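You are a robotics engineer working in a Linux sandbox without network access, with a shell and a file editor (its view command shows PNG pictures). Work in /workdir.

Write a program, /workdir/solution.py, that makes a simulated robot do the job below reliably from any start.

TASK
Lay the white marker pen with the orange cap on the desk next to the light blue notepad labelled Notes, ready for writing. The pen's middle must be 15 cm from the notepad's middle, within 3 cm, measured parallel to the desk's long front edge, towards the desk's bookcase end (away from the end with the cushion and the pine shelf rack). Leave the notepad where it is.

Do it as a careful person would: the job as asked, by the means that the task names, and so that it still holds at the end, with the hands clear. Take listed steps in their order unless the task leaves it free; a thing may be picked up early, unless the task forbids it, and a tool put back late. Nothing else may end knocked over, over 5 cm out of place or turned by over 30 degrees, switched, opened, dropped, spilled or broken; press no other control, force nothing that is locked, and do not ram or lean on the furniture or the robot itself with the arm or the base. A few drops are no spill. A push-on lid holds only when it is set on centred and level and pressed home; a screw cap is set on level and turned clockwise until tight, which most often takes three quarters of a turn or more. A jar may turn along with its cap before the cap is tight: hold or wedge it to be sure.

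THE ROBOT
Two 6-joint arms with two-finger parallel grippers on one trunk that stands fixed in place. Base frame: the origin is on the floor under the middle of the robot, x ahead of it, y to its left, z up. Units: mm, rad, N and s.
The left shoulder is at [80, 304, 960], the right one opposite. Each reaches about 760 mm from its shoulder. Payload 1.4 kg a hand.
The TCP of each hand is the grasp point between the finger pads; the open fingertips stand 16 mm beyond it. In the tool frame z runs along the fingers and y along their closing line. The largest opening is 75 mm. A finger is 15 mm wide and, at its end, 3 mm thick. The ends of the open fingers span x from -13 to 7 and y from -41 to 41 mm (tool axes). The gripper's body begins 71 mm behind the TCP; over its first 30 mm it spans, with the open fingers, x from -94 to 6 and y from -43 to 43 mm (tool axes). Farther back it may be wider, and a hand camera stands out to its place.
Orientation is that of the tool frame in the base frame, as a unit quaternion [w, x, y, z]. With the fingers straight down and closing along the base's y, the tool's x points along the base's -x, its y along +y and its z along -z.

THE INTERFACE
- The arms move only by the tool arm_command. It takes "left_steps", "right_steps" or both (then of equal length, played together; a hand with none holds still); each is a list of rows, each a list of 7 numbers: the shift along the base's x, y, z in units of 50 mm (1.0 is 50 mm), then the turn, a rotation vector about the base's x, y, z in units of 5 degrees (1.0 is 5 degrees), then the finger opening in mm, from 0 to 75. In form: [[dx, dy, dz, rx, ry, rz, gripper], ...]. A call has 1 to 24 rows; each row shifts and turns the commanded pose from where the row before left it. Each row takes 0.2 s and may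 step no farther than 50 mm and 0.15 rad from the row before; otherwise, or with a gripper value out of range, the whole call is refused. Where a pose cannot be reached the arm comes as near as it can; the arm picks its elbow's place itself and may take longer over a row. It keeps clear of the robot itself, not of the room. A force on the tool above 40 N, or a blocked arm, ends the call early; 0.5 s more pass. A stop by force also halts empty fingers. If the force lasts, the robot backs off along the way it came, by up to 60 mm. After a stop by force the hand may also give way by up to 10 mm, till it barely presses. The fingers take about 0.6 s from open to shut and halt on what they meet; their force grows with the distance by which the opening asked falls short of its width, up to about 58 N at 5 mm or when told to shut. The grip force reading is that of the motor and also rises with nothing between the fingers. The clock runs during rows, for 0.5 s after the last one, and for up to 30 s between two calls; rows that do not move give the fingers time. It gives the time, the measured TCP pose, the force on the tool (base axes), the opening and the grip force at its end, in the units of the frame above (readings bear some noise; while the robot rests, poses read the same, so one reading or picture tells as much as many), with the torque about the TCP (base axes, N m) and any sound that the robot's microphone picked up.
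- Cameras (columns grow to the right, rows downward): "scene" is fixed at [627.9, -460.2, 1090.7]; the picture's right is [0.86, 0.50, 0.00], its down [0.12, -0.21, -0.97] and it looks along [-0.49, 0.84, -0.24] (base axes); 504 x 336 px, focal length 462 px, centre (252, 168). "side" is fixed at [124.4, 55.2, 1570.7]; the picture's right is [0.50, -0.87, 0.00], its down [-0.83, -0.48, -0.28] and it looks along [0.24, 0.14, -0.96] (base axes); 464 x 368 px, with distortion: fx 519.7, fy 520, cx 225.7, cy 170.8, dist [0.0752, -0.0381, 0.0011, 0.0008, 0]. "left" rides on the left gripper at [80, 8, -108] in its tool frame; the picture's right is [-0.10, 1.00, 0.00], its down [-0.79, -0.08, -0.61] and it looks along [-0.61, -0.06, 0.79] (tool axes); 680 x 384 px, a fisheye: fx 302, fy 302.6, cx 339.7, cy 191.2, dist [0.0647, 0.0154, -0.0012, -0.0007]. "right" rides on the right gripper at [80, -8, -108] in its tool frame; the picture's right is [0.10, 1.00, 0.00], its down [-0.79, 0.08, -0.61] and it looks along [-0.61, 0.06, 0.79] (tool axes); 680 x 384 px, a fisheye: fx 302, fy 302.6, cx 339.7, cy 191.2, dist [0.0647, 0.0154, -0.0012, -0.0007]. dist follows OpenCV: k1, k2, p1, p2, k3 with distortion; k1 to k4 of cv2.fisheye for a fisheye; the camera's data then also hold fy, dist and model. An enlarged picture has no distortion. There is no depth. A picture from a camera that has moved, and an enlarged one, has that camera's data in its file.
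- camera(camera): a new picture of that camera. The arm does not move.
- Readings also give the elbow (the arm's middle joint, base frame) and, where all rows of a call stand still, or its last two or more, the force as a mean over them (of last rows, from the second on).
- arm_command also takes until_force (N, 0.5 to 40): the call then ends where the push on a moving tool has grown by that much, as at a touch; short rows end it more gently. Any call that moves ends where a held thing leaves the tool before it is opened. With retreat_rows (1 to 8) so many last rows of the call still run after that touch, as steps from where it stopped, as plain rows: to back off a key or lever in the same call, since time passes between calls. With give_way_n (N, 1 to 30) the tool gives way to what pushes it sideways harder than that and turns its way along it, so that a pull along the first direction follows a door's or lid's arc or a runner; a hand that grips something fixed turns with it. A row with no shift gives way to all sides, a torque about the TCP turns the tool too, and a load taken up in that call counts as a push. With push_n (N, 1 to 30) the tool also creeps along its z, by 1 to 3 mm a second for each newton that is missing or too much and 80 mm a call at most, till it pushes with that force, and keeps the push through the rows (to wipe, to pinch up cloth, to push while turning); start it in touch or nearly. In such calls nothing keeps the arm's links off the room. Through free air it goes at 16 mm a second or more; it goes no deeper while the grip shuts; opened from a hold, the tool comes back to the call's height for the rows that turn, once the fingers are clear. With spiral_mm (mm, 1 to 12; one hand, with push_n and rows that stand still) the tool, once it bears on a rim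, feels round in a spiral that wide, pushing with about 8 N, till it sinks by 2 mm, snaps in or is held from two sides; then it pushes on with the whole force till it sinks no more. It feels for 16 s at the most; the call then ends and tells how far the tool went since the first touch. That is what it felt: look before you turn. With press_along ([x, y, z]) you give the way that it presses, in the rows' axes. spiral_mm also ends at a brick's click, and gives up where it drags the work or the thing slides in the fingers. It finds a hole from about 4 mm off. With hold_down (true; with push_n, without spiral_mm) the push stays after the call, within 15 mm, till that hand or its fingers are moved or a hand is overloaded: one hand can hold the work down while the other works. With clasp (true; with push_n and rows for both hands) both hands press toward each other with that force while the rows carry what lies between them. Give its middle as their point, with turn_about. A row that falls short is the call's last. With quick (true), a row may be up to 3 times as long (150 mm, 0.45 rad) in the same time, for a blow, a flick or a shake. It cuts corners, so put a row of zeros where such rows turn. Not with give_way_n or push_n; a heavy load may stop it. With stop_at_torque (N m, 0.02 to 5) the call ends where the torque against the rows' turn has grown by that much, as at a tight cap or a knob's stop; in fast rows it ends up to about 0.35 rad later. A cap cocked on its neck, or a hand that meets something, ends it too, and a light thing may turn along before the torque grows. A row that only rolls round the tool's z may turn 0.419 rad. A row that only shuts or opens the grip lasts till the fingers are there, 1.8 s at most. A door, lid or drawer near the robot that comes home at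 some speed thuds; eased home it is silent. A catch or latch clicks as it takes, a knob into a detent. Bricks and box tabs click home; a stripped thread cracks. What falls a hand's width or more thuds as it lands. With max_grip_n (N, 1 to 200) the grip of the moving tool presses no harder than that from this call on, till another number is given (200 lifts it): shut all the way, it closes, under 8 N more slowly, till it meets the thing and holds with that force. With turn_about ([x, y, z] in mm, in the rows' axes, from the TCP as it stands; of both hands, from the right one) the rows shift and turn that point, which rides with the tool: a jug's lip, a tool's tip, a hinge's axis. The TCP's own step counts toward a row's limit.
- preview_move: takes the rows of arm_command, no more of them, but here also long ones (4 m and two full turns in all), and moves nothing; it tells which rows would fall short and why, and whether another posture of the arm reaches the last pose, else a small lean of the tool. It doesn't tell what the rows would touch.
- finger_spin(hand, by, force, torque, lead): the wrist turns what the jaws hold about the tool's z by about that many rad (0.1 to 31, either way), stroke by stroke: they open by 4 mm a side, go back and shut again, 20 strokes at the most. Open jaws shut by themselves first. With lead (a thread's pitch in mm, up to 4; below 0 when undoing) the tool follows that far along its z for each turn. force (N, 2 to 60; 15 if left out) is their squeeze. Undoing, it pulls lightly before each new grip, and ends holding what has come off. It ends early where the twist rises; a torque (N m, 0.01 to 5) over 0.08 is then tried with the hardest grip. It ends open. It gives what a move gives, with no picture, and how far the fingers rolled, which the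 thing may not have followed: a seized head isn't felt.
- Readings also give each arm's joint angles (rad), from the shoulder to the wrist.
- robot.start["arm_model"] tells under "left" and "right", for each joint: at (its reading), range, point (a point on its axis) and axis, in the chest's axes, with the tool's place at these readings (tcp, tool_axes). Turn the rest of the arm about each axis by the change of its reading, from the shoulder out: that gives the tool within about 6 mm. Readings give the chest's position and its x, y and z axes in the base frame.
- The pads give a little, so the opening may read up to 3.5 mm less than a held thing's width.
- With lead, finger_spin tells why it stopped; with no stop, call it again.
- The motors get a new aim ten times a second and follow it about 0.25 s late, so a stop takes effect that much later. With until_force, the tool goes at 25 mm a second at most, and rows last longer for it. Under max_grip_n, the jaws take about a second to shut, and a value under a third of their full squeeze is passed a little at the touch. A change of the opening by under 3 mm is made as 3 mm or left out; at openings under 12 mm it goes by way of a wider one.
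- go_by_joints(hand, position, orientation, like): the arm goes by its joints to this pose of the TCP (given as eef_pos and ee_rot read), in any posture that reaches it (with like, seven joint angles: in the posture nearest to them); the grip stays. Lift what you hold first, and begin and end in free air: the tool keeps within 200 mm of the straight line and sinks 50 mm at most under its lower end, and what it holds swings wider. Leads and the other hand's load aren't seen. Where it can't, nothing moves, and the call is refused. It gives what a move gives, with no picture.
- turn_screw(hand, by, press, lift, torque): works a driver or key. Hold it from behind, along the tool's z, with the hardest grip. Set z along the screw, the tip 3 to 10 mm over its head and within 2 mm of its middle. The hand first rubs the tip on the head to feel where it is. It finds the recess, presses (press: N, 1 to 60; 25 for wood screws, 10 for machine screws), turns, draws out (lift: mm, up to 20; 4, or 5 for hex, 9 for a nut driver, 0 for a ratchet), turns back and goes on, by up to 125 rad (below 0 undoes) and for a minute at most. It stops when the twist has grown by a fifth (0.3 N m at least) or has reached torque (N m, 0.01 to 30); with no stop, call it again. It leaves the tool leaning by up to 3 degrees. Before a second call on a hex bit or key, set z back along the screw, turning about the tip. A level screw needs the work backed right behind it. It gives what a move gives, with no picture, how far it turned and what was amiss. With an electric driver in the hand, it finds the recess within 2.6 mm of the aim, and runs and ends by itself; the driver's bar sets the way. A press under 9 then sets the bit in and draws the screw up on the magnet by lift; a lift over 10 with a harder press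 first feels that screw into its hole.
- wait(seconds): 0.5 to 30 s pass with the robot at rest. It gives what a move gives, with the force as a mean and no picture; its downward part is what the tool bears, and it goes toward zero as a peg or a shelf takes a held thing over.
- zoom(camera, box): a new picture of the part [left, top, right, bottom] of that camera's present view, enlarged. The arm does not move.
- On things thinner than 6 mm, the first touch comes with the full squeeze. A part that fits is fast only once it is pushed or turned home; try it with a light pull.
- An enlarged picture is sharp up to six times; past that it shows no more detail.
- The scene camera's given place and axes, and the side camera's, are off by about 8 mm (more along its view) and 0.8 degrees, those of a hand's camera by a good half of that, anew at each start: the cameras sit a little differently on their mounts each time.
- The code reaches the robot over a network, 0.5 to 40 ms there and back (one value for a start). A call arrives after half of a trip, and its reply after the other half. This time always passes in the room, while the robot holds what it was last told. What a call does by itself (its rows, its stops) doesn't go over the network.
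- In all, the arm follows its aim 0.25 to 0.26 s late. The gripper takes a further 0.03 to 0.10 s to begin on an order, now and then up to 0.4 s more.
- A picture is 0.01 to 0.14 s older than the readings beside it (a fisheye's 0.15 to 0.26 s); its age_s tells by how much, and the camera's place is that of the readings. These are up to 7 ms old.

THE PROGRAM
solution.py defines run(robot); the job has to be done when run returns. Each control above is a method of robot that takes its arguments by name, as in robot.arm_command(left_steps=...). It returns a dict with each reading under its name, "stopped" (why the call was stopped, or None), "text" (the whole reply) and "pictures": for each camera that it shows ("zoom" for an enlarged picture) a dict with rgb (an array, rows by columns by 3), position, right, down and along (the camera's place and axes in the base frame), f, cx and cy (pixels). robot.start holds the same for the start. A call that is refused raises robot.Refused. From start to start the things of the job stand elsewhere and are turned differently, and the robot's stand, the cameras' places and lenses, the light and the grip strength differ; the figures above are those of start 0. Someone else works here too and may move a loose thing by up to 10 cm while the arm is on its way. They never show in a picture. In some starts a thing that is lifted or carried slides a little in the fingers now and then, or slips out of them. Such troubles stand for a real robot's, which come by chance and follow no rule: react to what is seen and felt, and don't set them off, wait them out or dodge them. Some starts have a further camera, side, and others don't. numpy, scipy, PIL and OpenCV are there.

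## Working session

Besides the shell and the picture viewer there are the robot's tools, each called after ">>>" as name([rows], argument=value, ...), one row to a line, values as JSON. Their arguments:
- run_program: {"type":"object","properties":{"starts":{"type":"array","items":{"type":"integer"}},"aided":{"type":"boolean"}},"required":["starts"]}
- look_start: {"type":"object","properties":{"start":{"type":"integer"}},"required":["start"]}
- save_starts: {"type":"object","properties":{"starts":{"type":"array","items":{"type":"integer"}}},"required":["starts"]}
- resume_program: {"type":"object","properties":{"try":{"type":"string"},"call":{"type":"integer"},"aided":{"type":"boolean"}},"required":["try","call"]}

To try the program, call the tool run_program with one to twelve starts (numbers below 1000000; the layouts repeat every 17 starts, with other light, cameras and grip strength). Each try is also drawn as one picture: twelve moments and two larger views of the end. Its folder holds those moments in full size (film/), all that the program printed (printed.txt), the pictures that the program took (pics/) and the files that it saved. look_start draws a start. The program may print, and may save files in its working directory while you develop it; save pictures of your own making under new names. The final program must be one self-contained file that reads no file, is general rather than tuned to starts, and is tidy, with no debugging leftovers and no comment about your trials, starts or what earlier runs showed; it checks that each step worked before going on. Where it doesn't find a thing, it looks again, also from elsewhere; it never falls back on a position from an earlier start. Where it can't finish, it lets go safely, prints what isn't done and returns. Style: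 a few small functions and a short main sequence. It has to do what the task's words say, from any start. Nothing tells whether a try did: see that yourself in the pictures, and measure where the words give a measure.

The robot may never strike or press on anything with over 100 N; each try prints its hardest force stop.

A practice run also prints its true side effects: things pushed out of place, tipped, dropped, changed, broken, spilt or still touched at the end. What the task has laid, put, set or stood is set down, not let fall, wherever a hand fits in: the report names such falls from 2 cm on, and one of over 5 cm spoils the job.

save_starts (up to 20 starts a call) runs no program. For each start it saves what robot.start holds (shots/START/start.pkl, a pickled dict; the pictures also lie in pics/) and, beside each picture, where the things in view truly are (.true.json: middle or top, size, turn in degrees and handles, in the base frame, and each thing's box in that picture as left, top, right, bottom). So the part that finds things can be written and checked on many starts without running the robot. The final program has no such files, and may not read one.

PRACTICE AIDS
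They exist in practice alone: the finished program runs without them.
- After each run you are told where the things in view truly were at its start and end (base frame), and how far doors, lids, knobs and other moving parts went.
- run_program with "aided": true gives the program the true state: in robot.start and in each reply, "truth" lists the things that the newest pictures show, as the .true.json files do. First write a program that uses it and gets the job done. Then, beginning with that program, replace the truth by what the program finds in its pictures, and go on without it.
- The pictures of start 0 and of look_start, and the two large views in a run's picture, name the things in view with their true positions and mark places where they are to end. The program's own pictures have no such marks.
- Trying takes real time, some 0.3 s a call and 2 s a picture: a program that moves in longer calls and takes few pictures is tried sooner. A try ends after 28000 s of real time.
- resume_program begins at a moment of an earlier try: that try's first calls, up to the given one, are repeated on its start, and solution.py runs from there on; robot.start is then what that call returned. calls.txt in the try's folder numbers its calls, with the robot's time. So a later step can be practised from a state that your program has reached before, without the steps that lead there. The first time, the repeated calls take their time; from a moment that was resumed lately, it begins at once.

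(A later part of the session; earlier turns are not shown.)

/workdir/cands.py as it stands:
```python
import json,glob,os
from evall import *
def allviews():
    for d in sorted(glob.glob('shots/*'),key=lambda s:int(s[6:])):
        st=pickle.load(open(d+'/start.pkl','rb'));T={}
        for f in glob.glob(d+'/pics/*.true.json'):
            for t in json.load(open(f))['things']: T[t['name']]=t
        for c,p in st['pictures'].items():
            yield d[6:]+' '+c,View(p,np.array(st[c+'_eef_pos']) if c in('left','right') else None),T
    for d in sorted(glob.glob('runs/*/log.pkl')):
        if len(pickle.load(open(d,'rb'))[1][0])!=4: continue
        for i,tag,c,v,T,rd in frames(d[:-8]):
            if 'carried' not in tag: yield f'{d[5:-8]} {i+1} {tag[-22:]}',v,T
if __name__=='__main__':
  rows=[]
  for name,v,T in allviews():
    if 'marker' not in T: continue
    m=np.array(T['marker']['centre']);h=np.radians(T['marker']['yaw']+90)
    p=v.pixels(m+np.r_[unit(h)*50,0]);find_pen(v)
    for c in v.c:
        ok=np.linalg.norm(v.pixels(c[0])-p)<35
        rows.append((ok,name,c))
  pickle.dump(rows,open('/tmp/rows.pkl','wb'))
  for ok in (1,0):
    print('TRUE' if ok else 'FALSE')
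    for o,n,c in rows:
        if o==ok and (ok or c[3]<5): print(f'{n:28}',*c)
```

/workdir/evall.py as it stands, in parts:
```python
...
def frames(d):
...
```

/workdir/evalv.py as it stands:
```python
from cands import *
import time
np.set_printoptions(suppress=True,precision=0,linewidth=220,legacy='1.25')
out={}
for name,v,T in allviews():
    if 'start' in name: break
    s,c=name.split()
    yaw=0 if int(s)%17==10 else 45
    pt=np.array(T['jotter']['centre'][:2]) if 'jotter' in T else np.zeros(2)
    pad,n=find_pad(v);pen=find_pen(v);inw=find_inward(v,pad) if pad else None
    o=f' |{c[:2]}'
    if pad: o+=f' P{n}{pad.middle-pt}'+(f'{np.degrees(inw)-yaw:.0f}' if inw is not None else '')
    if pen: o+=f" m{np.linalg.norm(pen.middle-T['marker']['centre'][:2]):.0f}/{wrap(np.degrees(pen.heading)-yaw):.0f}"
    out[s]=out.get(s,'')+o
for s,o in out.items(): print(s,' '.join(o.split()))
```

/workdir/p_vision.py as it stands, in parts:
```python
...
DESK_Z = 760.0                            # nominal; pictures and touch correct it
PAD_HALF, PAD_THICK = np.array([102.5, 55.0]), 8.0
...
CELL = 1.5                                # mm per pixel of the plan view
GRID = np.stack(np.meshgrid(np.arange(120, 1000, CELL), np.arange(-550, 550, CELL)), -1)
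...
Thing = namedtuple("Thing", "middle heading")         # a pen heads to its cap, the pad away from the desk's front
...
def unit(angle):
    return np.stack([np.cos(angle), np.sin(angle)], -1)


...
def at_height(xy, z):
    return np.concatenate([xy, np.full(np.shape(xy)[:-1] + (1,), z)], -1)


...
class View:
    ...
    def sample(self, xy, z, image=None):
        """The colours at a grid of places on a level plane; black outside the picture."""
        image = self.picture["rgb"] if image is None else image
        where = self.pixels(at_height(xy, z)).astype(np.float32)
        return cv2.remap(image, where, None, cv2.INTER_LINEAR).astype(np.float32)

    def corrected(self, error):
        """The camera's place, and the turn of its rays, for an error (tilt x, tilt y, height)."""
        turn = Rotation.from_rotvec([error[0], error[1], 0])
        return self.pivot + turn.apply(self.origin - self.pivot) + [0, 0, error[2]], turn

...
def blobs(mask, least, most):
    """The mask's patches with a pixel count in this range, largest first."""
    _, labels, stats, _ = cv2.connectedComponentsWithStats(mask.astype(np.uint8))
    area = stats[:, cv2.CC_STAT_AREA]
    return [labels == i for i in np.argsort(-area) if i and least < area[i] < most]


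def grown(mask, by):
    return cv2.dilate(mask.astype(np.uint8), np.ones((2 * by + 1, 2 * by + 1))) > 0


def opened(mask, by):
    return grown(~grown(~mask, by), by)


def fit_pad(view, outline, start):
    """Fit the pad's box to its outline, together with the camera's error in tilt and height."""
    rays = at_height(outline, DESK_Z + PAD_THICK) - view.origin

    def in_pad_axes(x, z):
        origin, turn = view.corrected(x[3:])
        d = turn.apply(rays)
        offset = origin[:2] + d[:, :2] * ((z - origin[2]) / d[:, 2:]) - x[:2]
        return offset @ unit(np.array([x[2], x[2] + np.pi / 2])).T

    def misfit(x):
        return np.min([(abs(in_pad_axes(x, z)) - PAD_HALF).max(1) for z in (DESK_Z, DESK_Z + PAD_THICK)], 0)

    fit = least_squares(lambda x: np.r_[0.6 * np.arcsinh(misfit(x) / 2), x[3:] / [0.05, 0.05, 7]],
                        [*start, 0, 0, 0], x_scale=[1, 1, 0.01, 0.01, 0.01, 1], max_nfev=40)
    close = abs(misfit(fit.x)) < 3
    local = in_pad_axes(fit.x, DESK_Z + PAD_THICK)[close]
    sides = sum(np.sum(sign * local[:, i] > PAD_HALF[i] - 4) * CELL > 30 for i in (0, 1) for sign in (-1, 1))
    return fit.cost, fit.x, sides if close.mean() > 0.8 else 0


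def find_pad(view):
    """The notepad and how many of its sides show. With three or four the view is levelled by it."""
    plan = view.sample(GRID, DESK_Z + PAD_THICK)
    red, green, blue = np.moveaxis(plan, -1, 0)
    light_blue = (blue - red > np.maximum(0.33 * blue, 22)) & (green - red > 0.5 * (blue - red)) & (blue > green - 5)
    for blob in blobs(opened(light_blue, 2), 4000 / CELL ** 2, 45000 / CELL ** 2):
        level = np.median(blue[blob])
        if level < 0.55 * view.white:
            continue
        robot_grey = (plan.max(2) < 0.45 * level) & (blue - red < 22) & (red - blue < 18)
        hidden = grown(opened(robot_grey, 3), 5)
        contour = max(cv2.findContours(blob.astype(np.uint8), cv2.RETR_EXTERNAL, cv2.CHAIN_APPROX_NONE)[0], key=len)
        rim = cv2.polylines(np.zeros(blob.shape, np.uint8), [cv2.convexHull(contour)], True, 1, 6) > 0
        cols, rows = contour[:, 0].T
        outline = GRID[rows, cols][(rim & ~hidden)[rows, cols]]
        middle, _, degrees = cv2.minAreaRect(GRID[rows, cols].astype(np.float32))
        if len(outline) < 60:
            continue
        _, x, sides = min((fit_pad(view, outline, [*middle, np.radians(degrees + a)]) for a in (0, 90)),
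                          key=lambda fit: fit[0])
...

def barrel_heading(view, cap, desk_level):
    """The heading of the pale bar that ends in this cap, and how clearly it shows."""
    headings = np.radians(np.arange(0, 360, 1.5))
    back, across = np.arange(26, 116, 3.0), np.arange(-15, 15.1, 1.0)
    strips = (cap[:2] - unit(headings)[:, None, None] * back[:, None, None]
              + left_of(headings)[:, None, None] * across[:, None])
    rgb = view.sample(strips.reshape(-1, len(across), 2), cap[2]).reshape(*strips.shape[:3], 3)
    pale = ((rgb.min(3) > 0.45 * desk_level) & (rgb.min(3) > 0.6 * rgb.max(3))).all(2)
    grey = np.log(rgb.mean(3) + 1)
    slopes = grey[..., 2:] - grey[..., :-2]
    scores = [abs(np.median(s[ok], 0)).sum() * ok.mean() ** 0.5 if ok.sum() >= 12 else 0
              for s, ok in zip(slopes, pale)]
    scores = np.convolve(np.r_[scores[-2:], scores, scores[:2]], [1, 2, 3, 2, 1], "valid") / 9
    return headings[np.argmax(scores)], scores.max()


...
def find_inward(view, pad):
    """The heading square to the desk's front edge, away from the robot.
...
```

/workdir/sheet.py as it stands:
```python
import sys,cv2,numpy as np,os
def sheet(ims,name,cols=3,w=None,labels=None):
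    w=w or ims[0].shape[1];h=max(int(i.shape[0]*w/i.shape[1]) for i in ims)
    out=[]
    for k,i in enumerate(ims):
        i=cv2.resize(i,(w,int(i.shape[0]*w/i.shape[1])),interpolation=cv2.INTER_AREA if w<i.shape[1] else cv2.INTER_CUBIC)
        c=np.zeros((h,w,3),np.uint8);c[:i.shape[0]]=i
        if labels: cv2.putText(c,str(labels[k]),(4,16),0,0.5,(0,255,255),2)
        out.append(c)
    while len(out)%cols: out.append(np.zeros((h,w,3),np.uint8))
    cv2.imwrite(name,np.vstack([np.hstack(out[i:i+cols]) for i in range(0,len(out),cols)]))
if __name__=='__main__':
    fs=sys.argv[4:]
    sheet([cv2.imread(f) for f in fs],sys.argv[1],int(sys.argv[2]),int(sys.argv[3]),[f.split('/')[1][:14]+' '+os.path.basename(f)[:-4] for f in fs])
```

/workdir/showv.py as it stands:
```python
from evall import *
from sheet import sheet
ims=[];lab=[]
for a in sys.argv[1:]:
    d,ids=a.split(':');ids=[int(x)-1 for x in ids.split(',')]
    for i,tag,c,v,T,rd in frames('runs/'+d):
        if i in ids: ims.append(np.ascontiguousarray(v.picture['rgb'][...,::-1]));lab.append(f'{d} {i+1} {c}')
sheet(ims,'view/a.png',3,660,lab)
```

View /workdir/view/a.png

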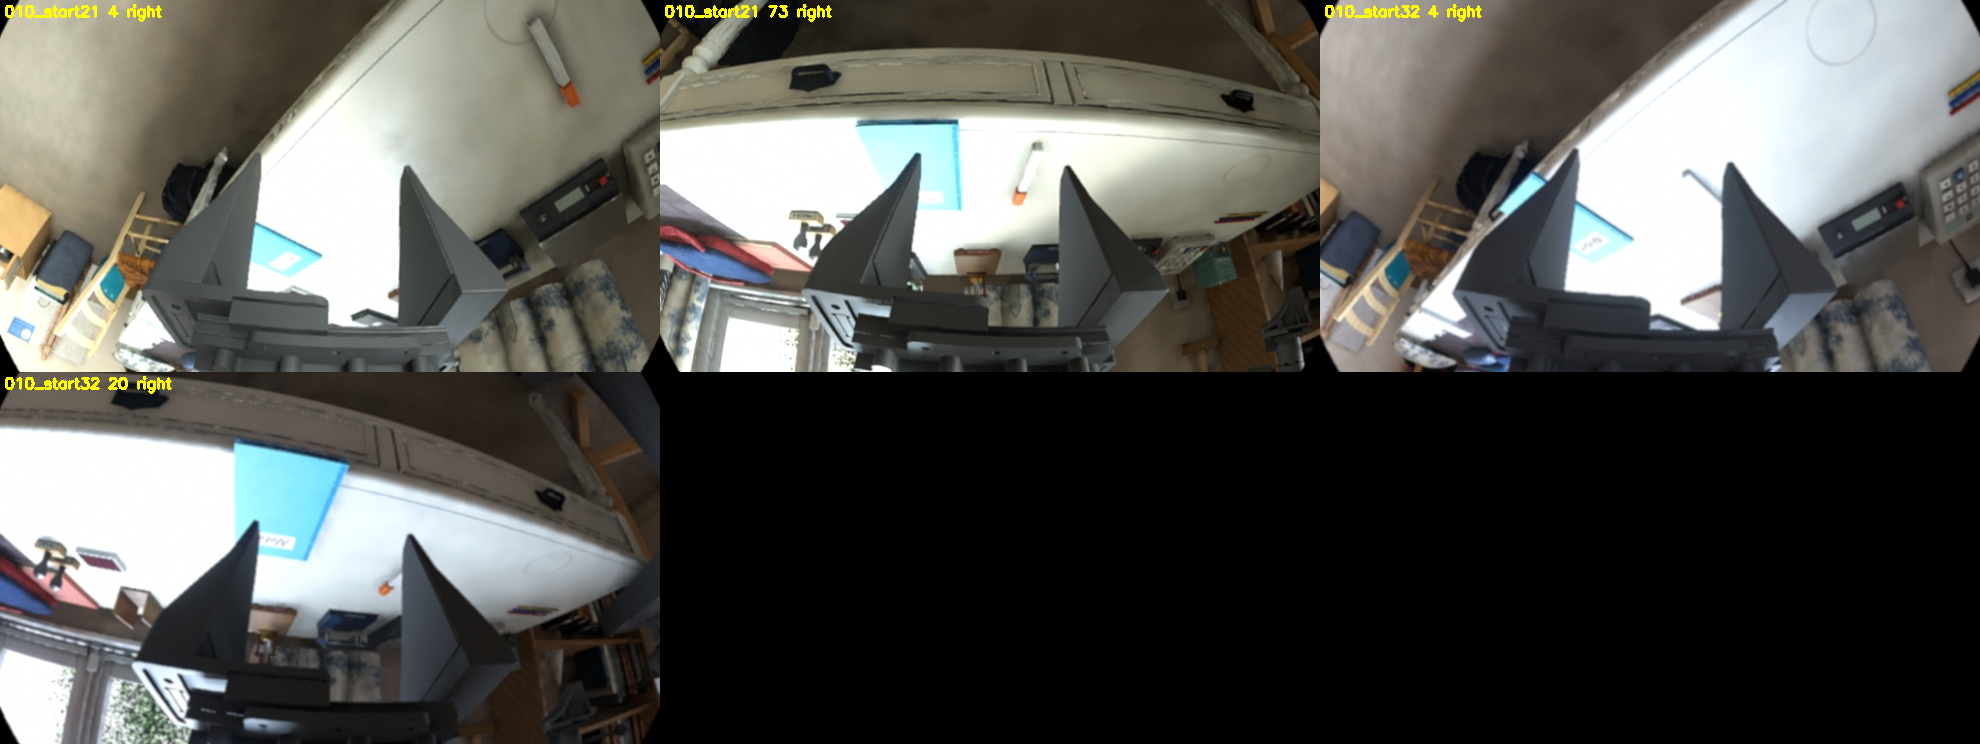

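```bash
cd /workdir && cp p_vision.py /tmp/p_vision_v1.py && python - <<'E'
s=open('p_vision.py').read()
a=s.index('def fit_pad(');b=s.index('def barrel_heading(')
new='''def fit_pad(view, outline, start):
    """Fit the pad's box to its outline, together with the camera's error in tilt and height.

    Gives how many sides and outline points bear the fit out, and the fit."""
    rays = at_height(outline, DESK_Z + PAD_THICK) - view.origin

    def in_pad_axes(x, z):
        origin, turn = view.corrected(x[3:])
        d = turn.apply(rays)
        offset = origin[:2] + d[:, :2] * ((z - origin[2]) / d[:, 2:]) - x[:2]
        return offset @ unit(np.array([x[2], x[2] + np.pi / 2])).T

    def misfit(x):
        return np.min([(abs(in_pad_axes(x, z)) - PAD_HALF).max(1) for z in (DESK_Z, DESK_Z + PAD_THICK)], 0)

    fit = least_squares(lambda x: np.r_[0.6 * np.arcsinh(misfit(x) / 2), x[3:] / [0.05, 0.05, 7]],
                        [*start, 0, 0, 0], x_scale=[1, 1, 0.01, 0.01, 0.01, 1], max_nfev=40)
    close = abs(misfit(fit.x)) < 3
    local = in_pad_axes(fit.x, DESK_Z + PAD_THICK)[close]
    sides = sum(np.sum(sign * local[:, i] > PAD_HALF[i] - 4) * CELL > 30 for i in (0, 1) for sign in (-1, 1))
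    return sides if close.mean() > 0.8 else 0, close.sum() - 2 * fit.cost, fit.x


def pad_outlines(view):
    """The free outlines of light blue patches of about the pad's size, down to the pale tint of a glaring picture."""
    plan = view.sample(GRID, DESK_Z + PAD_THICK)
    red, green, blue = np.moveaxis(plan, -1, 0)
    bluish = (blue - red > 22) & (green - red > 0.5 * (blue - red)) & (blue > green - 5)
    for tint in (0.33, 0.22, 0.12):
        for blob in blobs(opened(bluish & (blue - red > tint * blue), 2), 4000 / CELL ** 2, 45000 / CELL ** 2):
            level = np.median(blue[blob])
            robot_grey = (plan.max(2) < 0.45 * level) & (blue - red < 22) & (red - blue < 18)
            hidden = grown(opened(robot_grey, 3), 5)
            contour = max(cv2.findContours(blob.astype(np.uint8), cv2.RETR_EXTERNAL, cv2.CHAIN_APPROX_NONE)[0], key=len)
            rim = cv2.polylines(np.zeros(blob.shape, np.uint8), [cv2.convexHull(contour)], True, 1, 6) > 0
            cols, rows = contour[:, 0].T
            outline = GRID[rows, cols][(rim & ~hidden)[rows, cols]]
            if level > 0.55 * view.white and len(outline) >= 60:
                yield outline, cv2.minAreaRect(GRID[rows, cols].astype(np.float32))


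def find_pad(view):
    """The notepad and how many of its sides show. With three or four the view is levelled by it."""
    fits = [fit_pad(view, outline, [*middle, np.radians(degrees + turn)])
            for outline, (middle, _, degrees) in pad_outlines(view) for turn in (0, 90)]
    sides, _, x = max(fits, key=lambda fit: fit[:2], default=(0, 0, None))
    if sides >= 3:
        view.level(x[3:])
    return Thing(x[:2], x[2]) if sides else None, sides


'''
open('p_vision.py','w').write(s[:a]+new+s[b:])
E
time python evalq.py > /tmp/evalq_after.txt; cat /tmp/evalq_after.txt; python evalv.py
```

```text
overview
   006_start1 9 n4 [6. 4.] e1.9 REL [-3. -2.]                     | 006_start1 20 n4 [5. 2.] e1.6 REL [-2. -3.]                   
   006_start1 52 n4 [5. 2.] e1.7 REL [-3. -4.]                    | 006_start10 9 n4 [ 4. 17.] e4.2 REL [-1. -5.]                 
   006_start10 21 n4 [ 6. 17.] e3.9 REL [ -2. -12.]               | 006_start10 52 n4 [ 5. 17.] e3.9 REL [-1. -9.]                
   006_start3 9 n4 [-11. -13.] e-4.0 REL [-4. -3.]                | 006_start3 43 n4 [-12. -14.] e-4.7 REL [-3. -3.]              
   006_start4 9 n3 [13. 8.] e2.7 REL [3. 4.]                      | 006_start4 41 n4 [-3. 6.] e3.3 REL [-5. -6.]                  
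   006_start7 9 n4 [-18. -2.] e-1.8 REL [-5. -4.]                 | 006_start7 48 n4 [-19. -3.] e-2.2 REL [-3. -4.]               
   008_start12 6 n4 [-2. -0.] e-1.8 REL [-3. -3.]                 | 008_start12 37 n4 [-2. 1.] e-1.2 REL [-1. -4.]                
   008_start2 5 n4 [ 2. -0.] e-0.9                                | 008_start2 8 n3 [3. 0.] e-1.2 REL [-1. -9.]                   
   008_start2 11 n4 [ 7. -5.] e-0.8                               | 008_start2 25 n4 [2. 0.] e-1.0 REL [ 4. -2.]                  
   008_start2 58 n4 [2. 0.] e-1.0 REL [ 0. -1.]                   | 008_start8 5 n4 [7. 2.] e0.4 REL [-1. -7.]                    
   008_start8 38 n4 [10. 6.] e0.6 REL [-1. -2.]                   | 008_start8 50 n4 [10. 6.] e0.6 REL [-1. -1.]                  
   008_start8 88 n4 [12. 0.] e0.4 REL [-2. -0.]                   | 008_start8 91 n3 [11. 4.] e0.5 REL [ 0. -1.]                  
   008_start8 94 n4 [13. 3.] e0.3                                 | 008_start8 98 n4 [8. 6.] e0.6 REL [-1. -2.]                   
   008_start9 5 n4 [-4. -4.] e-4.1 REL [ 0. -1.]                  | 008_start9 38 n4 [-5. 0.] e-3.9 REL [ 1. -1.]                 
   009_start11 5 n4 [-23. -3.] e-3.9 REL [0. 0.]                  | 009_start11 36 n4 [ 1. -3.] e-3.2 REL [-1. -3.]               
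   009_start15 5 n4 [-10. -20.] e-4.2 REL [-0. -5.]               | 009_start15 15 n4 [ -9. -22.] e-3.9 REL [-1. -1.]             
   009_start15 48 n3 [-11. -21.] e-3.9 REL [-3. -3.]              | 009_start15 67 n3 [ -9. -21.] e-3.7 REL [-3. -3.]             
   009_start15 100 n3 [-22. -20.] e-3.9 REL [-1. -4.]             | 009_start3 5 n4 [-13. -12.] e-4.4 REL [-4. -4.]               
   009_start3 39 n4 [-13. -12.] e-4.4 REL [-3. -3.]               | 009_start4 5 n4 [7. 7.] e2.8 REL [ 3. -7.]                    
   009_start4 38 n4 [-2. 8.] e2.1 REL [-5. -7.]                   | 009_start5 5 n4 [-0. 0.] e-1.8 REL [-3. -8.]                  
   009_start5 37 n4 [-5. 1.] e-1.8 REL [-2. -4.]                  | 009_start7 5 n4 [-19. -3.] e-2.2 REL [-6. -4.]                
   009_start7 40 n4 [-21. 0.] e-2.9 REL [-2. -5.]                 | 010_start21 20 n3 [20. 8.] e2.4 REL [-1. 2.]                  
   010_start21 23 n4 [18. 8.] e2.9 REL [-7. -9.]                  | 010_start21 29 n4 [17. -5.] e1.3                              
   010_start21 32 n3 [14. 4.] e2.8 REL [ -5. -10.]                | 010_start21 73 n4 [14. 3.] e3.9 REL [ 0. -1.]                 
   010_start21 76 n3 [18. 7.] e3.1                                | 010_start21 95 n4 [13. 1.] e6.0                               
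   010_start21 98 n4 [10. 8.] e3.9 REL [ 0. -0.]                  | 010_start21 104 n4 [17. -2.] e1.6 REL [-3. 7.]                
   010_start25 8 n4 [-2. -5.] e-0.3                               | 010_start25 12 n4 [ 3. 10.] e0.6 REL [ 2. -2.]                
   010_start25 24 n4 [ 2. 11.] e0.5 REL [ 1. -6.]                 | 010_start25 58 n4 [ 2. 13.] e0.3 REL [-0. -5.]                
   010_start27 7 n4 [ 4. 23.] e4.3 REL [-1. -6.]                  | 010_start27 38 n4 [ 5. 22.] e4.0 REL [-2. -3.]                
   010_start27 70 n4 [ 3. 25.] e4.2 REL [-1. -3.]                 | 010_start32 20 n3 [ 7. -14.] e-3.0 REL [ -0. -15.]            
   010_start32 52 n3 [ -3. -12.] e-3.7 REL [-2. -2.]             
carried
   006_start1 40 n3 [10. 6.]                                      | 006_start10 39 n3 [14. 11.]                                   
   006_start3 30 n4 [-6. -3.]                                     | 006_start4 27 n3 [2. 2.]                                      
   006_start7 34 n3 [-25. 1.]                                     | 008_start12 25 n3 [ 5. 11.]                                   
   008_start2 45 n3 [ 7. -1.]                                     | 008_start8 24 n3 [ 1. -6.]                                    
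   008_start8 74 n3 [28. 0.]                                      | 008_start9 25 n3 [-8. -4.]                                    
   009_start11 24 n3 [-21. 8.]                                    | 009_start15 36 n3 [-7. -4.]                                   
   009_start15 87 n3 [-3. -0.]                                    | 009_start3 26 n3 [-6. -3.]                                    
   009_start4 24 n3 [8. 1.]                                       | 009_start5 24 n3 [-1. 9.]                                     
   009_start7 29 n3 [-22. 3.]                                     | 010_start21 59 n3 [16. 2.]                                    
   010_start25 44 n3 [ 1. -4.]                                    | 010_start27 25 n3 [16. 12.]                                   
   010_start27 58 n3 [13. 11.]                                    | 010_start32 40 n3 [-9. 7.]                                    
0 |sc m19/4 |ri P4[554. -21.] m12/2 |le P4[547. -15.]0 m12/-3 |si P2[534. -13.]-0 m10/0
1 |sc P4[-4. -2.]-0 |ri P2[140. 322.]2 |le |si P3[-12. 34.]-0 m35/-3
2 |sc P2[ 14. -14.]0 m15/3 |ri P4[ 0. -2.]-1 |le P1[-6. -8.] m24/-2 |si P2[-5. 10.]1 m6/0
3 |sc m13/0 |ri P4[ 722. -188.]-4 m25/-3 |le m16/-9 |si P4[ 703. -131.]0 m40/-2
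4 |sc P2[ 735. -304.]-2 m28/0 |ri m17/4 |le P4[ 715. -320.]-4 m9/-6 |si P4[ 733. -273.]-1 m32/-2
5 |sc m20/3 |ri P4[ 14. -10.]-1 m12/-2 |le P1[-19. -10.]-3 m10/-6 |si P4[43. 97.]0
6 |sc P4[662. -64.]1 m5/8 |ri P3[657. -80.]-2 m15/-2 |le P3[622. -86.]-5 m16/-8 |si P2[661. -75.]-0
7 |sc P4[ 714. -212.]1 m27/0 |ri P1[ 642. -112.]-4 m27/-2 |le m32/-8 |si P4[ 700. -155.]1 m32/-2
8 |sc m45/3 |ri P2[664. 34.] m9/2 |le P3[653. 31.]-0 m5/0 |si P4[598. 77.]1 m67/2
9 |sc m25/0 |ri P4[ 2. -16.] m10/-4 |le P3[-12. -4.]-1 m6/-3 |si P3[-19. 30.]-0 m48/-20
10 |sc P4[18. 1.]1 m11/0 |ri P4[ 2. 19.]4 m24/9 |le P4[ 3. 13.]1 m1/0 |si m6/0
11 |sc m34/4 |ri P2[-75. -15.]-4 |le P3[-37. -6.]-3 m13/-6 |si P2[-17. 31.]-0
12 |sc P3[18. 21.]1 m16/3 |ri P4[-1. 1.]-2 |le m39/-9 |si P3[-19. 7.]-0 m18/0
13 |sc m26/3 |ri P4[657. -93.]-5 |le P1[664. -71.]-0 |si P4[645. -53.]-91 m29/0
14 |sc P1[730. 138.]0 m24/2 |ri P4[ 703. -152.]-1 |le m5/2 |si P3[ 699. -143.]-0 m23/-2
15 |sc m36/4 |ri |le m42/0 |si P4[ 656. -212.]-0 m60/0
16 |sc P2[10. -6.]-0 m4/2 |ri P4[ 6. -4.]-1 |le P3[-17. 3.]0 m20/-8 |si m9/0
17 |sc m14/2 |ri P4[-11. 7.] m21/2 |le P3[-12. -12.]-1 |si P3[-12. 36.]-0 m34/-2
18 |sc P3[ 8. -1.]0 m10/3 |ri P3[-10. 6.]1 |le P2[ 2. 11.] |si P3[-25. 10.]-0 m26/-2
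19 |sc P2[ 663. -231.]0 m28/2 |ri P3[ 656. -220.]-2 |le P3[ 655. -240.] m7/-3 |si P4[ 597. -174.]1 m77/0
20 |sc P2[ 755. -167.]-0 m17/3 |ri P2[ 729. -178.]-1 |le |si P4[ 709. -140.]-1 m31/-3
21 |sc m53/3 |ri P1[ 790. -306.]4 m14/4 |le P2[ 710. -332.]-4 m23/-9 |si P3[ 766. -228.]-1 m72/0
22 |sc m32/6 |ri P3[651. -98.] m5/-2 |le P3[626. -98.]-2 m7/3 |si P3[623. -75.]-0 m32/-2
23 |sc P3[662. -72.]-1 m3/0 |ri P4[667. -88.] m15/-3 |le P3[625. -70.]-5 m12/-8 |si P4[611. -31.]-3 m45/0
24 |sc P4[ 705. -184.]0 m12/3 |ri P1[ 697. -222.]-0 m31/-2 |le m31/-8 |si P4[ 700. -177.]0 m21/-2
25 |sc m71/0 |ri P2[664. 32.] m14/2 |le P3[661. 31.]-0 m2/-2 |si m7/0
26 |sc P4[-4. -4.]-59 m7/2 |ri P4[ -6. -10.] m4/-3 |le P3[-10. 8.]-0 m6/-3 |si m7/-2
27 |sc P3[2. 1.]-0 m3/-2 |ri P4[ 2. 19.]5 m24/6 |le P4[-0. -4.]0 |si P2[-18. 7.]0 m5/-2
28 |sc m39/3 |ri P2[562. -84.] |le P3[545. -92.]-3 m16/-6 |si P3[552. -44.]-0
29 |sc P2[ 4. -14.]0 m15/3 |ri P4[1. 1.]-4 |le P3[-24. -11.]-2 |si P4[-38. 29.]0 m44/0
30 |sc m14/3 |ri P4[ 1. -24.] |le m7/0 |si P3[-36. 50.]-0 m53/2
31 |sc m12/3 |ri P4[ 707. -159.]-4 |le P1[ 725. -135.]3 |si P4[ 686. -109.]-1 m48/0
32 |sc P3[-6. 2.]-0 m6/2 |ri |le |si P3[-58. 1.]0 m58/0
33 |sc P1[584. -62.]0 m15/4 |ri P4[558. -44.]-3 |le P3[570. -46.]-1 m5/-3 |si P3[562. -28.]-1 m21/-2
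real	0m46.140s
user	0m44.033s
sys	0m2.:00s
```

```bash
cd /workdir && python - <<'E'
s=open('p_vision.py').read()
a=s.index('def pad_outlines(');b=s.index('def barrel_heading(')
new='''def pad_outlines(plan, tint, least_blue):
    """The outlines, where no finger hides them, and the boxes of light blue patches of about the pad's size."""
    red, green, blue = np.moveaxis(plan, -1, 0)
    light_blue = (blue - red > np.maximum(tint * blue, 22)) & (green - red > 0.5 * (blue - red)) & (blue > green - 5)
    for blob in blobs(opened(light_blue, 2), 4000 / CELL ** 2, 45000 / CELL ** 2):
        level = np.median(blue[blob])
        robot_grey = (plan.max(2) < 0.45 * level) & (blue - red < 22) & (red - blue < 18)
        hidden = grown(opened(robot_grey, 3), 5)
        contour = max(cv2.findContours(blob.astype(np.uint8), cv2.RETR_EXTERNAL, cv2.CHAIN_APPROX_NONE)[0], key=len)
        rim = cv2.polylines(np.zeros(blob.shape, np.uint8), [cv2.convexHull(contour)], True, 1, 6) > 0
        cols, rows = contour[:, 0].T
        outline = GRID[rows, cols][(rim & ~hidden)[rows, cols]]
        if level > least_blue and len(outline) >= 60:
            yield outline, cv2.minAreaRect(GRID[rows, cols].astype(np.float32))


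def find_pad(view):
    """The notepad and how many of its sides show. With three or four the view is levelled by it."""
    plan = view.sample(GRID, DESK_Z + PAD_THICK)
    best, best_sides, best_support = None, 0, 0
    for tint, least_blue, trust in ((0.33, 0.55 * view.white, 1), (0.22, 235, 0.8), (0.12, 245, 0.65)):     # glare pales it
        for outline, (middle, _, degrees) in pad_outlines(plan, tint, least_blue):
            _, x, sides = min((fit_pad(view, outline, [*middle, np.radians(degrees + turn)]) for turn in (0, 90)),
                              key=lambda fit: fit[0])
            if sides and (sides, trust * len(outline)) > (best_sides, best_support):
                best, best_sides, best_support = x, sides, trust * len(outline)
    if best_sides >= 3:
        view.level(best[3:])
    return Thing(best[:2], best[2]) if best_sides else None, best_sides


'''
s=s[:a]+new+s[b:]
s=s.replace('''camera's error in tilt and height.

    Gives how many sides and outline points bear the fit out, and the fit."""''','''camera's error in tilt and height."""''')
s=s.replace("    return sides if close.mean() > 0.8 else 0, close.sum() - 2 * fit.cost, fit.x\n","    return fit.cost, fit.x, sides if close.mean() > 0.8 else 0\n")
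open('p_vision.py','w').write(s)
E
(python evalq.py > /tmp/evalq_after.txt; diff /tmp/evalq_before.txt /tmp/evalq_after.txt | grep '^>') & python evalv.py > /tmp/v.txt; wait; cat /tmp/v.txt
```

```text
>    008_start2 5 n4 [ 5. -6.] e-0.9                                | 008_start2 8 n3 [ 4. -3.] e-0.1 REL [ 2. -10.]                
>    009_start7 40 n4 [-11. -8.] e-1.9 REL [-0. 1.]                 | 010_start21 20 n3 [28. 4.] e2.8 REL [ 7. 10.]                 
>    010_start21 23 n4 [23. 1.] e3.5 REL [-11. -12.]                | 010_start21 29 n4 [ 17. -10.] e1.0                            
>    010_start21 32 n3 [18. -0.] e3.3 REL [ -9. -12.]               | 010_start21 73 n4 [14. 3.] e3.9 REL [ 0. -1.]                 
>    010_start21 76 n3 [18. 7.] e3.1                                | 010_start21 95 n4 [13. 1.] e6.0                               
>    010_start21 98 n4 [10. 8.] e3.9 REL [ 0. -0.]                  | 010_start21 104 n4 [ 18. -12.] e1.1 REL [-5. 14.]             
>    010_start25 8 n4 [ -0. -14.] e-0.6                             | 010_start25 12 n4 [8. 6.] e0.9 REL [-2. -2.]                  
>    009_start7 29 n3 [-10. -4.]                                    | 010_start21 59 n3 [20. 0.]                                    
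0 |sc m19/4 |ri P4[568. -26.] m8/2 |le P4[555. -24.]-1 m9/-3 |si P2[547. -15.]-0 m10/0
1 |sc P4[ 11. -25.]-1 |ri P2[18. 7.]2 |le |si P3[-2. 5.]-0 m6/-3
2 |sc P2[ 14. -14.]0 m15/3 |ri P4[14. -8.]-0 |le P1[ 2. -14.] m24/-2 |si P2[ 2. -1.]1 m6/0
3 |sc m13/0 |ri P4[ 741. -193.]-3 m29/-3 |le m16/-9 |si P4[ 729. -165.]0 m7/0
4 |sc P2[ 734. -305.]-2 m28/0 |ri m17/4 |le P4[ 721. -327.]-4 m11/-6 |si P4[ 733. -273.]-1 m32/-2
5 |sc m20/3 |ri P3[ 33. -19.]1 m30/-2 |le P1[ -6. -22.]-3 m10/-6 |si P4[43. 97.]0
6 |sc P4[651. -62.]1 m19/9 |ri P3[672. -82.]-2 m16/-2 |le P3[634. -97.]-6 m12/-8 |si P2[666. -79.]-0
7 |sc P4[ 693. -198.]2 m31/0 |ri P1[ 642. -112.]-4 m27/-2 |le m32/-8 |si P4[ 711. -183.]0 m8/-2
8 |sc m45/3 |ri P2[664. 34.] m9/2 |le P3[666. 19.]-1 m3/0 |si P4[651. 40.]1 m16/2
9 |sc m25/0 |ri P4[ 9. -16.] m13/-4 |le P3[ -1. -14.]-1 m6/-3 |si P3[ 3. -2.]-0 m15/-20
10 |sc P4[14. -7.]1 m10/0 |ri P4[ 6. 19.]4 m19/8 |le P4[11. -6.]1 m5/0 |si m6/0
11 |sc m34/4 |ri P1[20. 6.]-4 |le P3[-22. -22.]-4 m8/-6 |si P2[-96. 110.]-0
12 |sc P3[ 4. 10.]1 m9/2 |ri P4[16. -3.]-3 |le m39/-9 |si P2[ 61. -12.]-0 m7/0
13 |sc m26/3 |ri P4[671. -96.]-5 |le |si P4[658. -60.]-91 m17/0
14 |sc m24/2 |ri P4[ 719. -155.]-0 |le m5/2 |si P3[ 699. -143.]-0 m23/-2
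15 |sc m36/4 |ri |le m42/0 |si P4[ 688. -270.]0 m10/0
16 |sc P2[10. -6.]-0 m4/2 |ri P4[ 6. -4.]-1 |le P3[ -4. -12.]-0 m11/-8 |si m9/0
17 |sc m14/2 |ri P4[-4. 5.] m19/2 |le P3[-12. -12.]-1 |si P3[ 4. -11.]0 m9/-2
18 |sc P3[ -3. -10.]0 m9/3 |ri P3[0. 7.]1 |le P2[68. 8.] |si P3[10. 3.]0 m8/-2
19 |sc P2[ 663. -231.]0 m28/2 |ri P3[ 673. -230.]-1 |le P3[ 664. -249.] m11/-4 |si P4[ 647. -206.]0 m26/0
20 |sc P2[ 734. -237.]-0 m17/3 |ri P2[ 740. -181.]-1 |le |si P4[ 728. -159.]-1 m7/-3
21 |sc m53/3 |ri P1[ 790. -306.]4 m14/4 |le P2[ 710. -332.]-4 m23/-9 |si P3[ 813. -267.]-0 m66/0
22 |sc m32/6 |ri P3[ 659. -101.] m7/-2 |le P3[ 640. -118.]-3 m7/3 |si P3[623. -75.]-0 m32/-2
23 |sc P3[662. -72.]-1 m3/0 |ri P4[667. -88.] m15/-3 |le P3[646. -96.]-6 m3/-6 |si P4[648. -49.]-2 m16/0
24 |sc P4[ 699. -180.]1 m25/3 |ri P1[ 730. -214.]-0 m31/-2 |le m31/-8 |si P4[ 721. -199.]0 m7/-2
25 |sc m71/0 |ri P2[674. 31.] m14/2 |le P3[680. 5.]-1 m10/0 |si m7/0
26 |sc P4[2. 6.]-0 m7/2 |ri P4[ 0. -12.] m6/-3 |le P3[ 4. -7.]-1 m4/-3 |si m7/-2
27 |sc P3[ -4. -10.]-1 m4/-2 |ri P4[ 5. 19.]5 m21/6 |le P4[ 2. -11.]1 |si P2[-9. -0.]0 m5/-2
28 |sc m39/3 |ri P2[570. -89.] |le P3[ 558. -111.]-4 m13/-8 |si P3[573. -68.]0
29 |sc P2[ 4. -14.]0 m15/3 |ri P4[10. -1.]-4 |le P3[-15. -20.]-3 |si P4[-11. 6.]0 m13/0
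30 |sc m14/3 |ri P4[ 10. -26.] |le m7/0 |si P3[-5. -0.]-0 m4/2
31 |sc m12/3 |ri P4[ 729. -164.]-3 |le P1[ 736. -144.]3 |si P3[ 720. -146.]-0 m9/0
32 |sc P3[-6. 2.]-0 m6/2 |ri |le |si P3[-34. 2.]0 m35/0
33 |sc m15/4 |ri P4[577. -53.]-1 |le P3[578. -56.]0 m2/-2 |si P3[582. -53.]-0 m9/-2
```

```bash
cd /workdir && python showv.py 010_start21:20,23,32,73,95,104 && cat runs/010_start21/out.txt | head -70
```

```text
4 find_pad None 0
8 find_pad None 0
12 find_pad None 0
16 find_pad (698,-246,129) 2
20 find_pad None 0
23 find_pad (777,-277,47) 2
26 find_pad (783,-285,47) 3
29 find_pad (771,-288,47) 4
29 find_pen None
32 find_pad (771,-279,47) 2
32 survey (771,-288,46) None m[423.0, 127.0, 768.0]45.0 j[752.0, -294.0, 764.0]45.0
35 find_pen (429,140,50)
39 find_pen (442,110,40)
39 search_pen (442,110,40) m[423.0, 127.0, 768.0]45.0
39 plan_carry [right 0 30 35] 1.00
43 find_pen (433,152,48)
43 plan_carry [right 0 30 35] 1.00
46 find_pen (428,150,48)
46 sight (428,150,48) m[423.0, 127.0, 768.0]45.0
53 find_pen (418,139,48)
53 sight (418,139,48) m[423.0, 127.0, 768.0]45.0
56 pick_up [right 0 30 31] 10.24
59 find_pad (775,-274,45) 2
73 find_pad None 0
76 find_pad None 0
79 find_pad None 0
83 find_pad None 0
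87 find_pad None 0
91 find_pad (752,-368,40) 2
95 find_pad None 0
98 find_pad None 0
101 find_pad (784,-286,47) 3
104 find_pad (773,-290,47) 4
104 find_pen (657,-185,38)
104 survey (773,-290,46) (657,-185,38) m[652.0, -193.0, 768.0]43.0 j[752.0, -294.0, 764.0]45.0
The pen lies beside the notepad.
```

View /workdir/view/a.png

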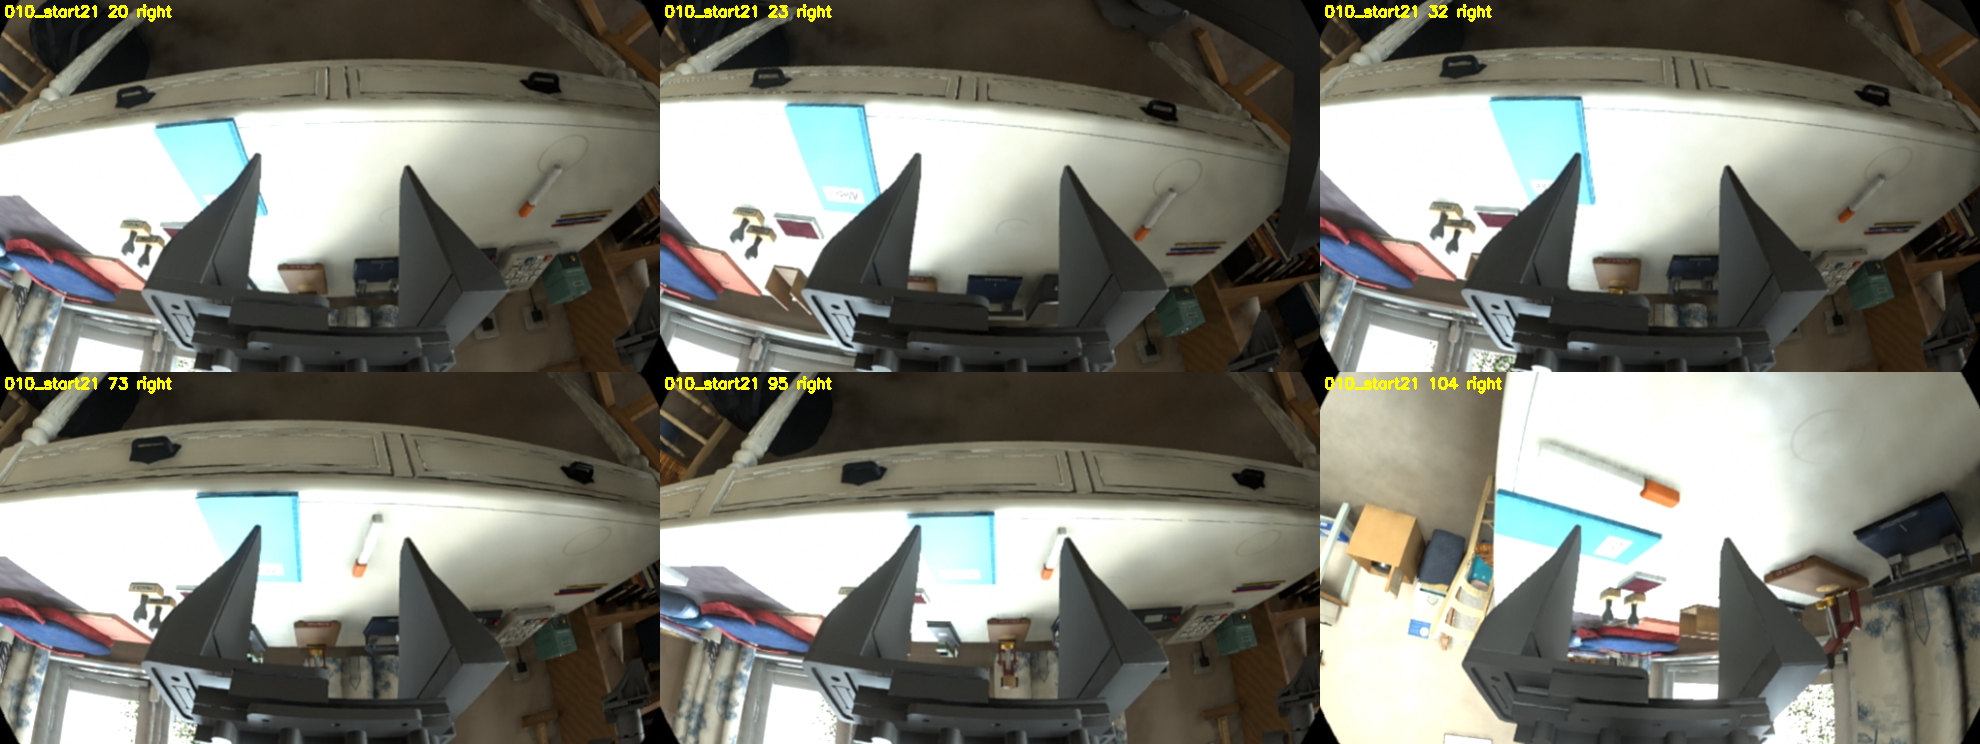

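```bash
cd /workdir && cat > showedge.py <<'E'
from evall import *
import p_vision
from sheet import sheet
ims=[];lab=[];got={}
orig=cv2.fitLine
def spy(p,*a): got['p']=p; return orig(p,*a)
cv2.fitLine=spy
for a in sys.argv[1:]:
    d,ids=a.split(':');ids=[int(x)-1 for x in ids.split(',')]
    for i,tag,c,v,T,rd in frames('runs/'+d):
        if i in ids:
            pad,n=find_pad(v);got.clear()
            if not pad: pad=Thing(np.array(T['jotter']['centre'][:2]),0)
            h=find_inward(v,pad);plan=v.sample(GRID,760).astype(np.uint8)[...,::-1].copy()
            if got: o=((got['p']-GRID[0,0])/CELL).round().astype(int);plan[o[:,1],o[:,0]]=(0,0,255)
            ims.append(plan);lab.append(f'{d} {i+1} n{n} {h and np.degrees(h)} {len(got.get("p",[]))}')
sheet(ims,'view/a.png',3,500,lab)
E
python showedge.py 010_start21:91,101,104
```

```text
(no output)
```

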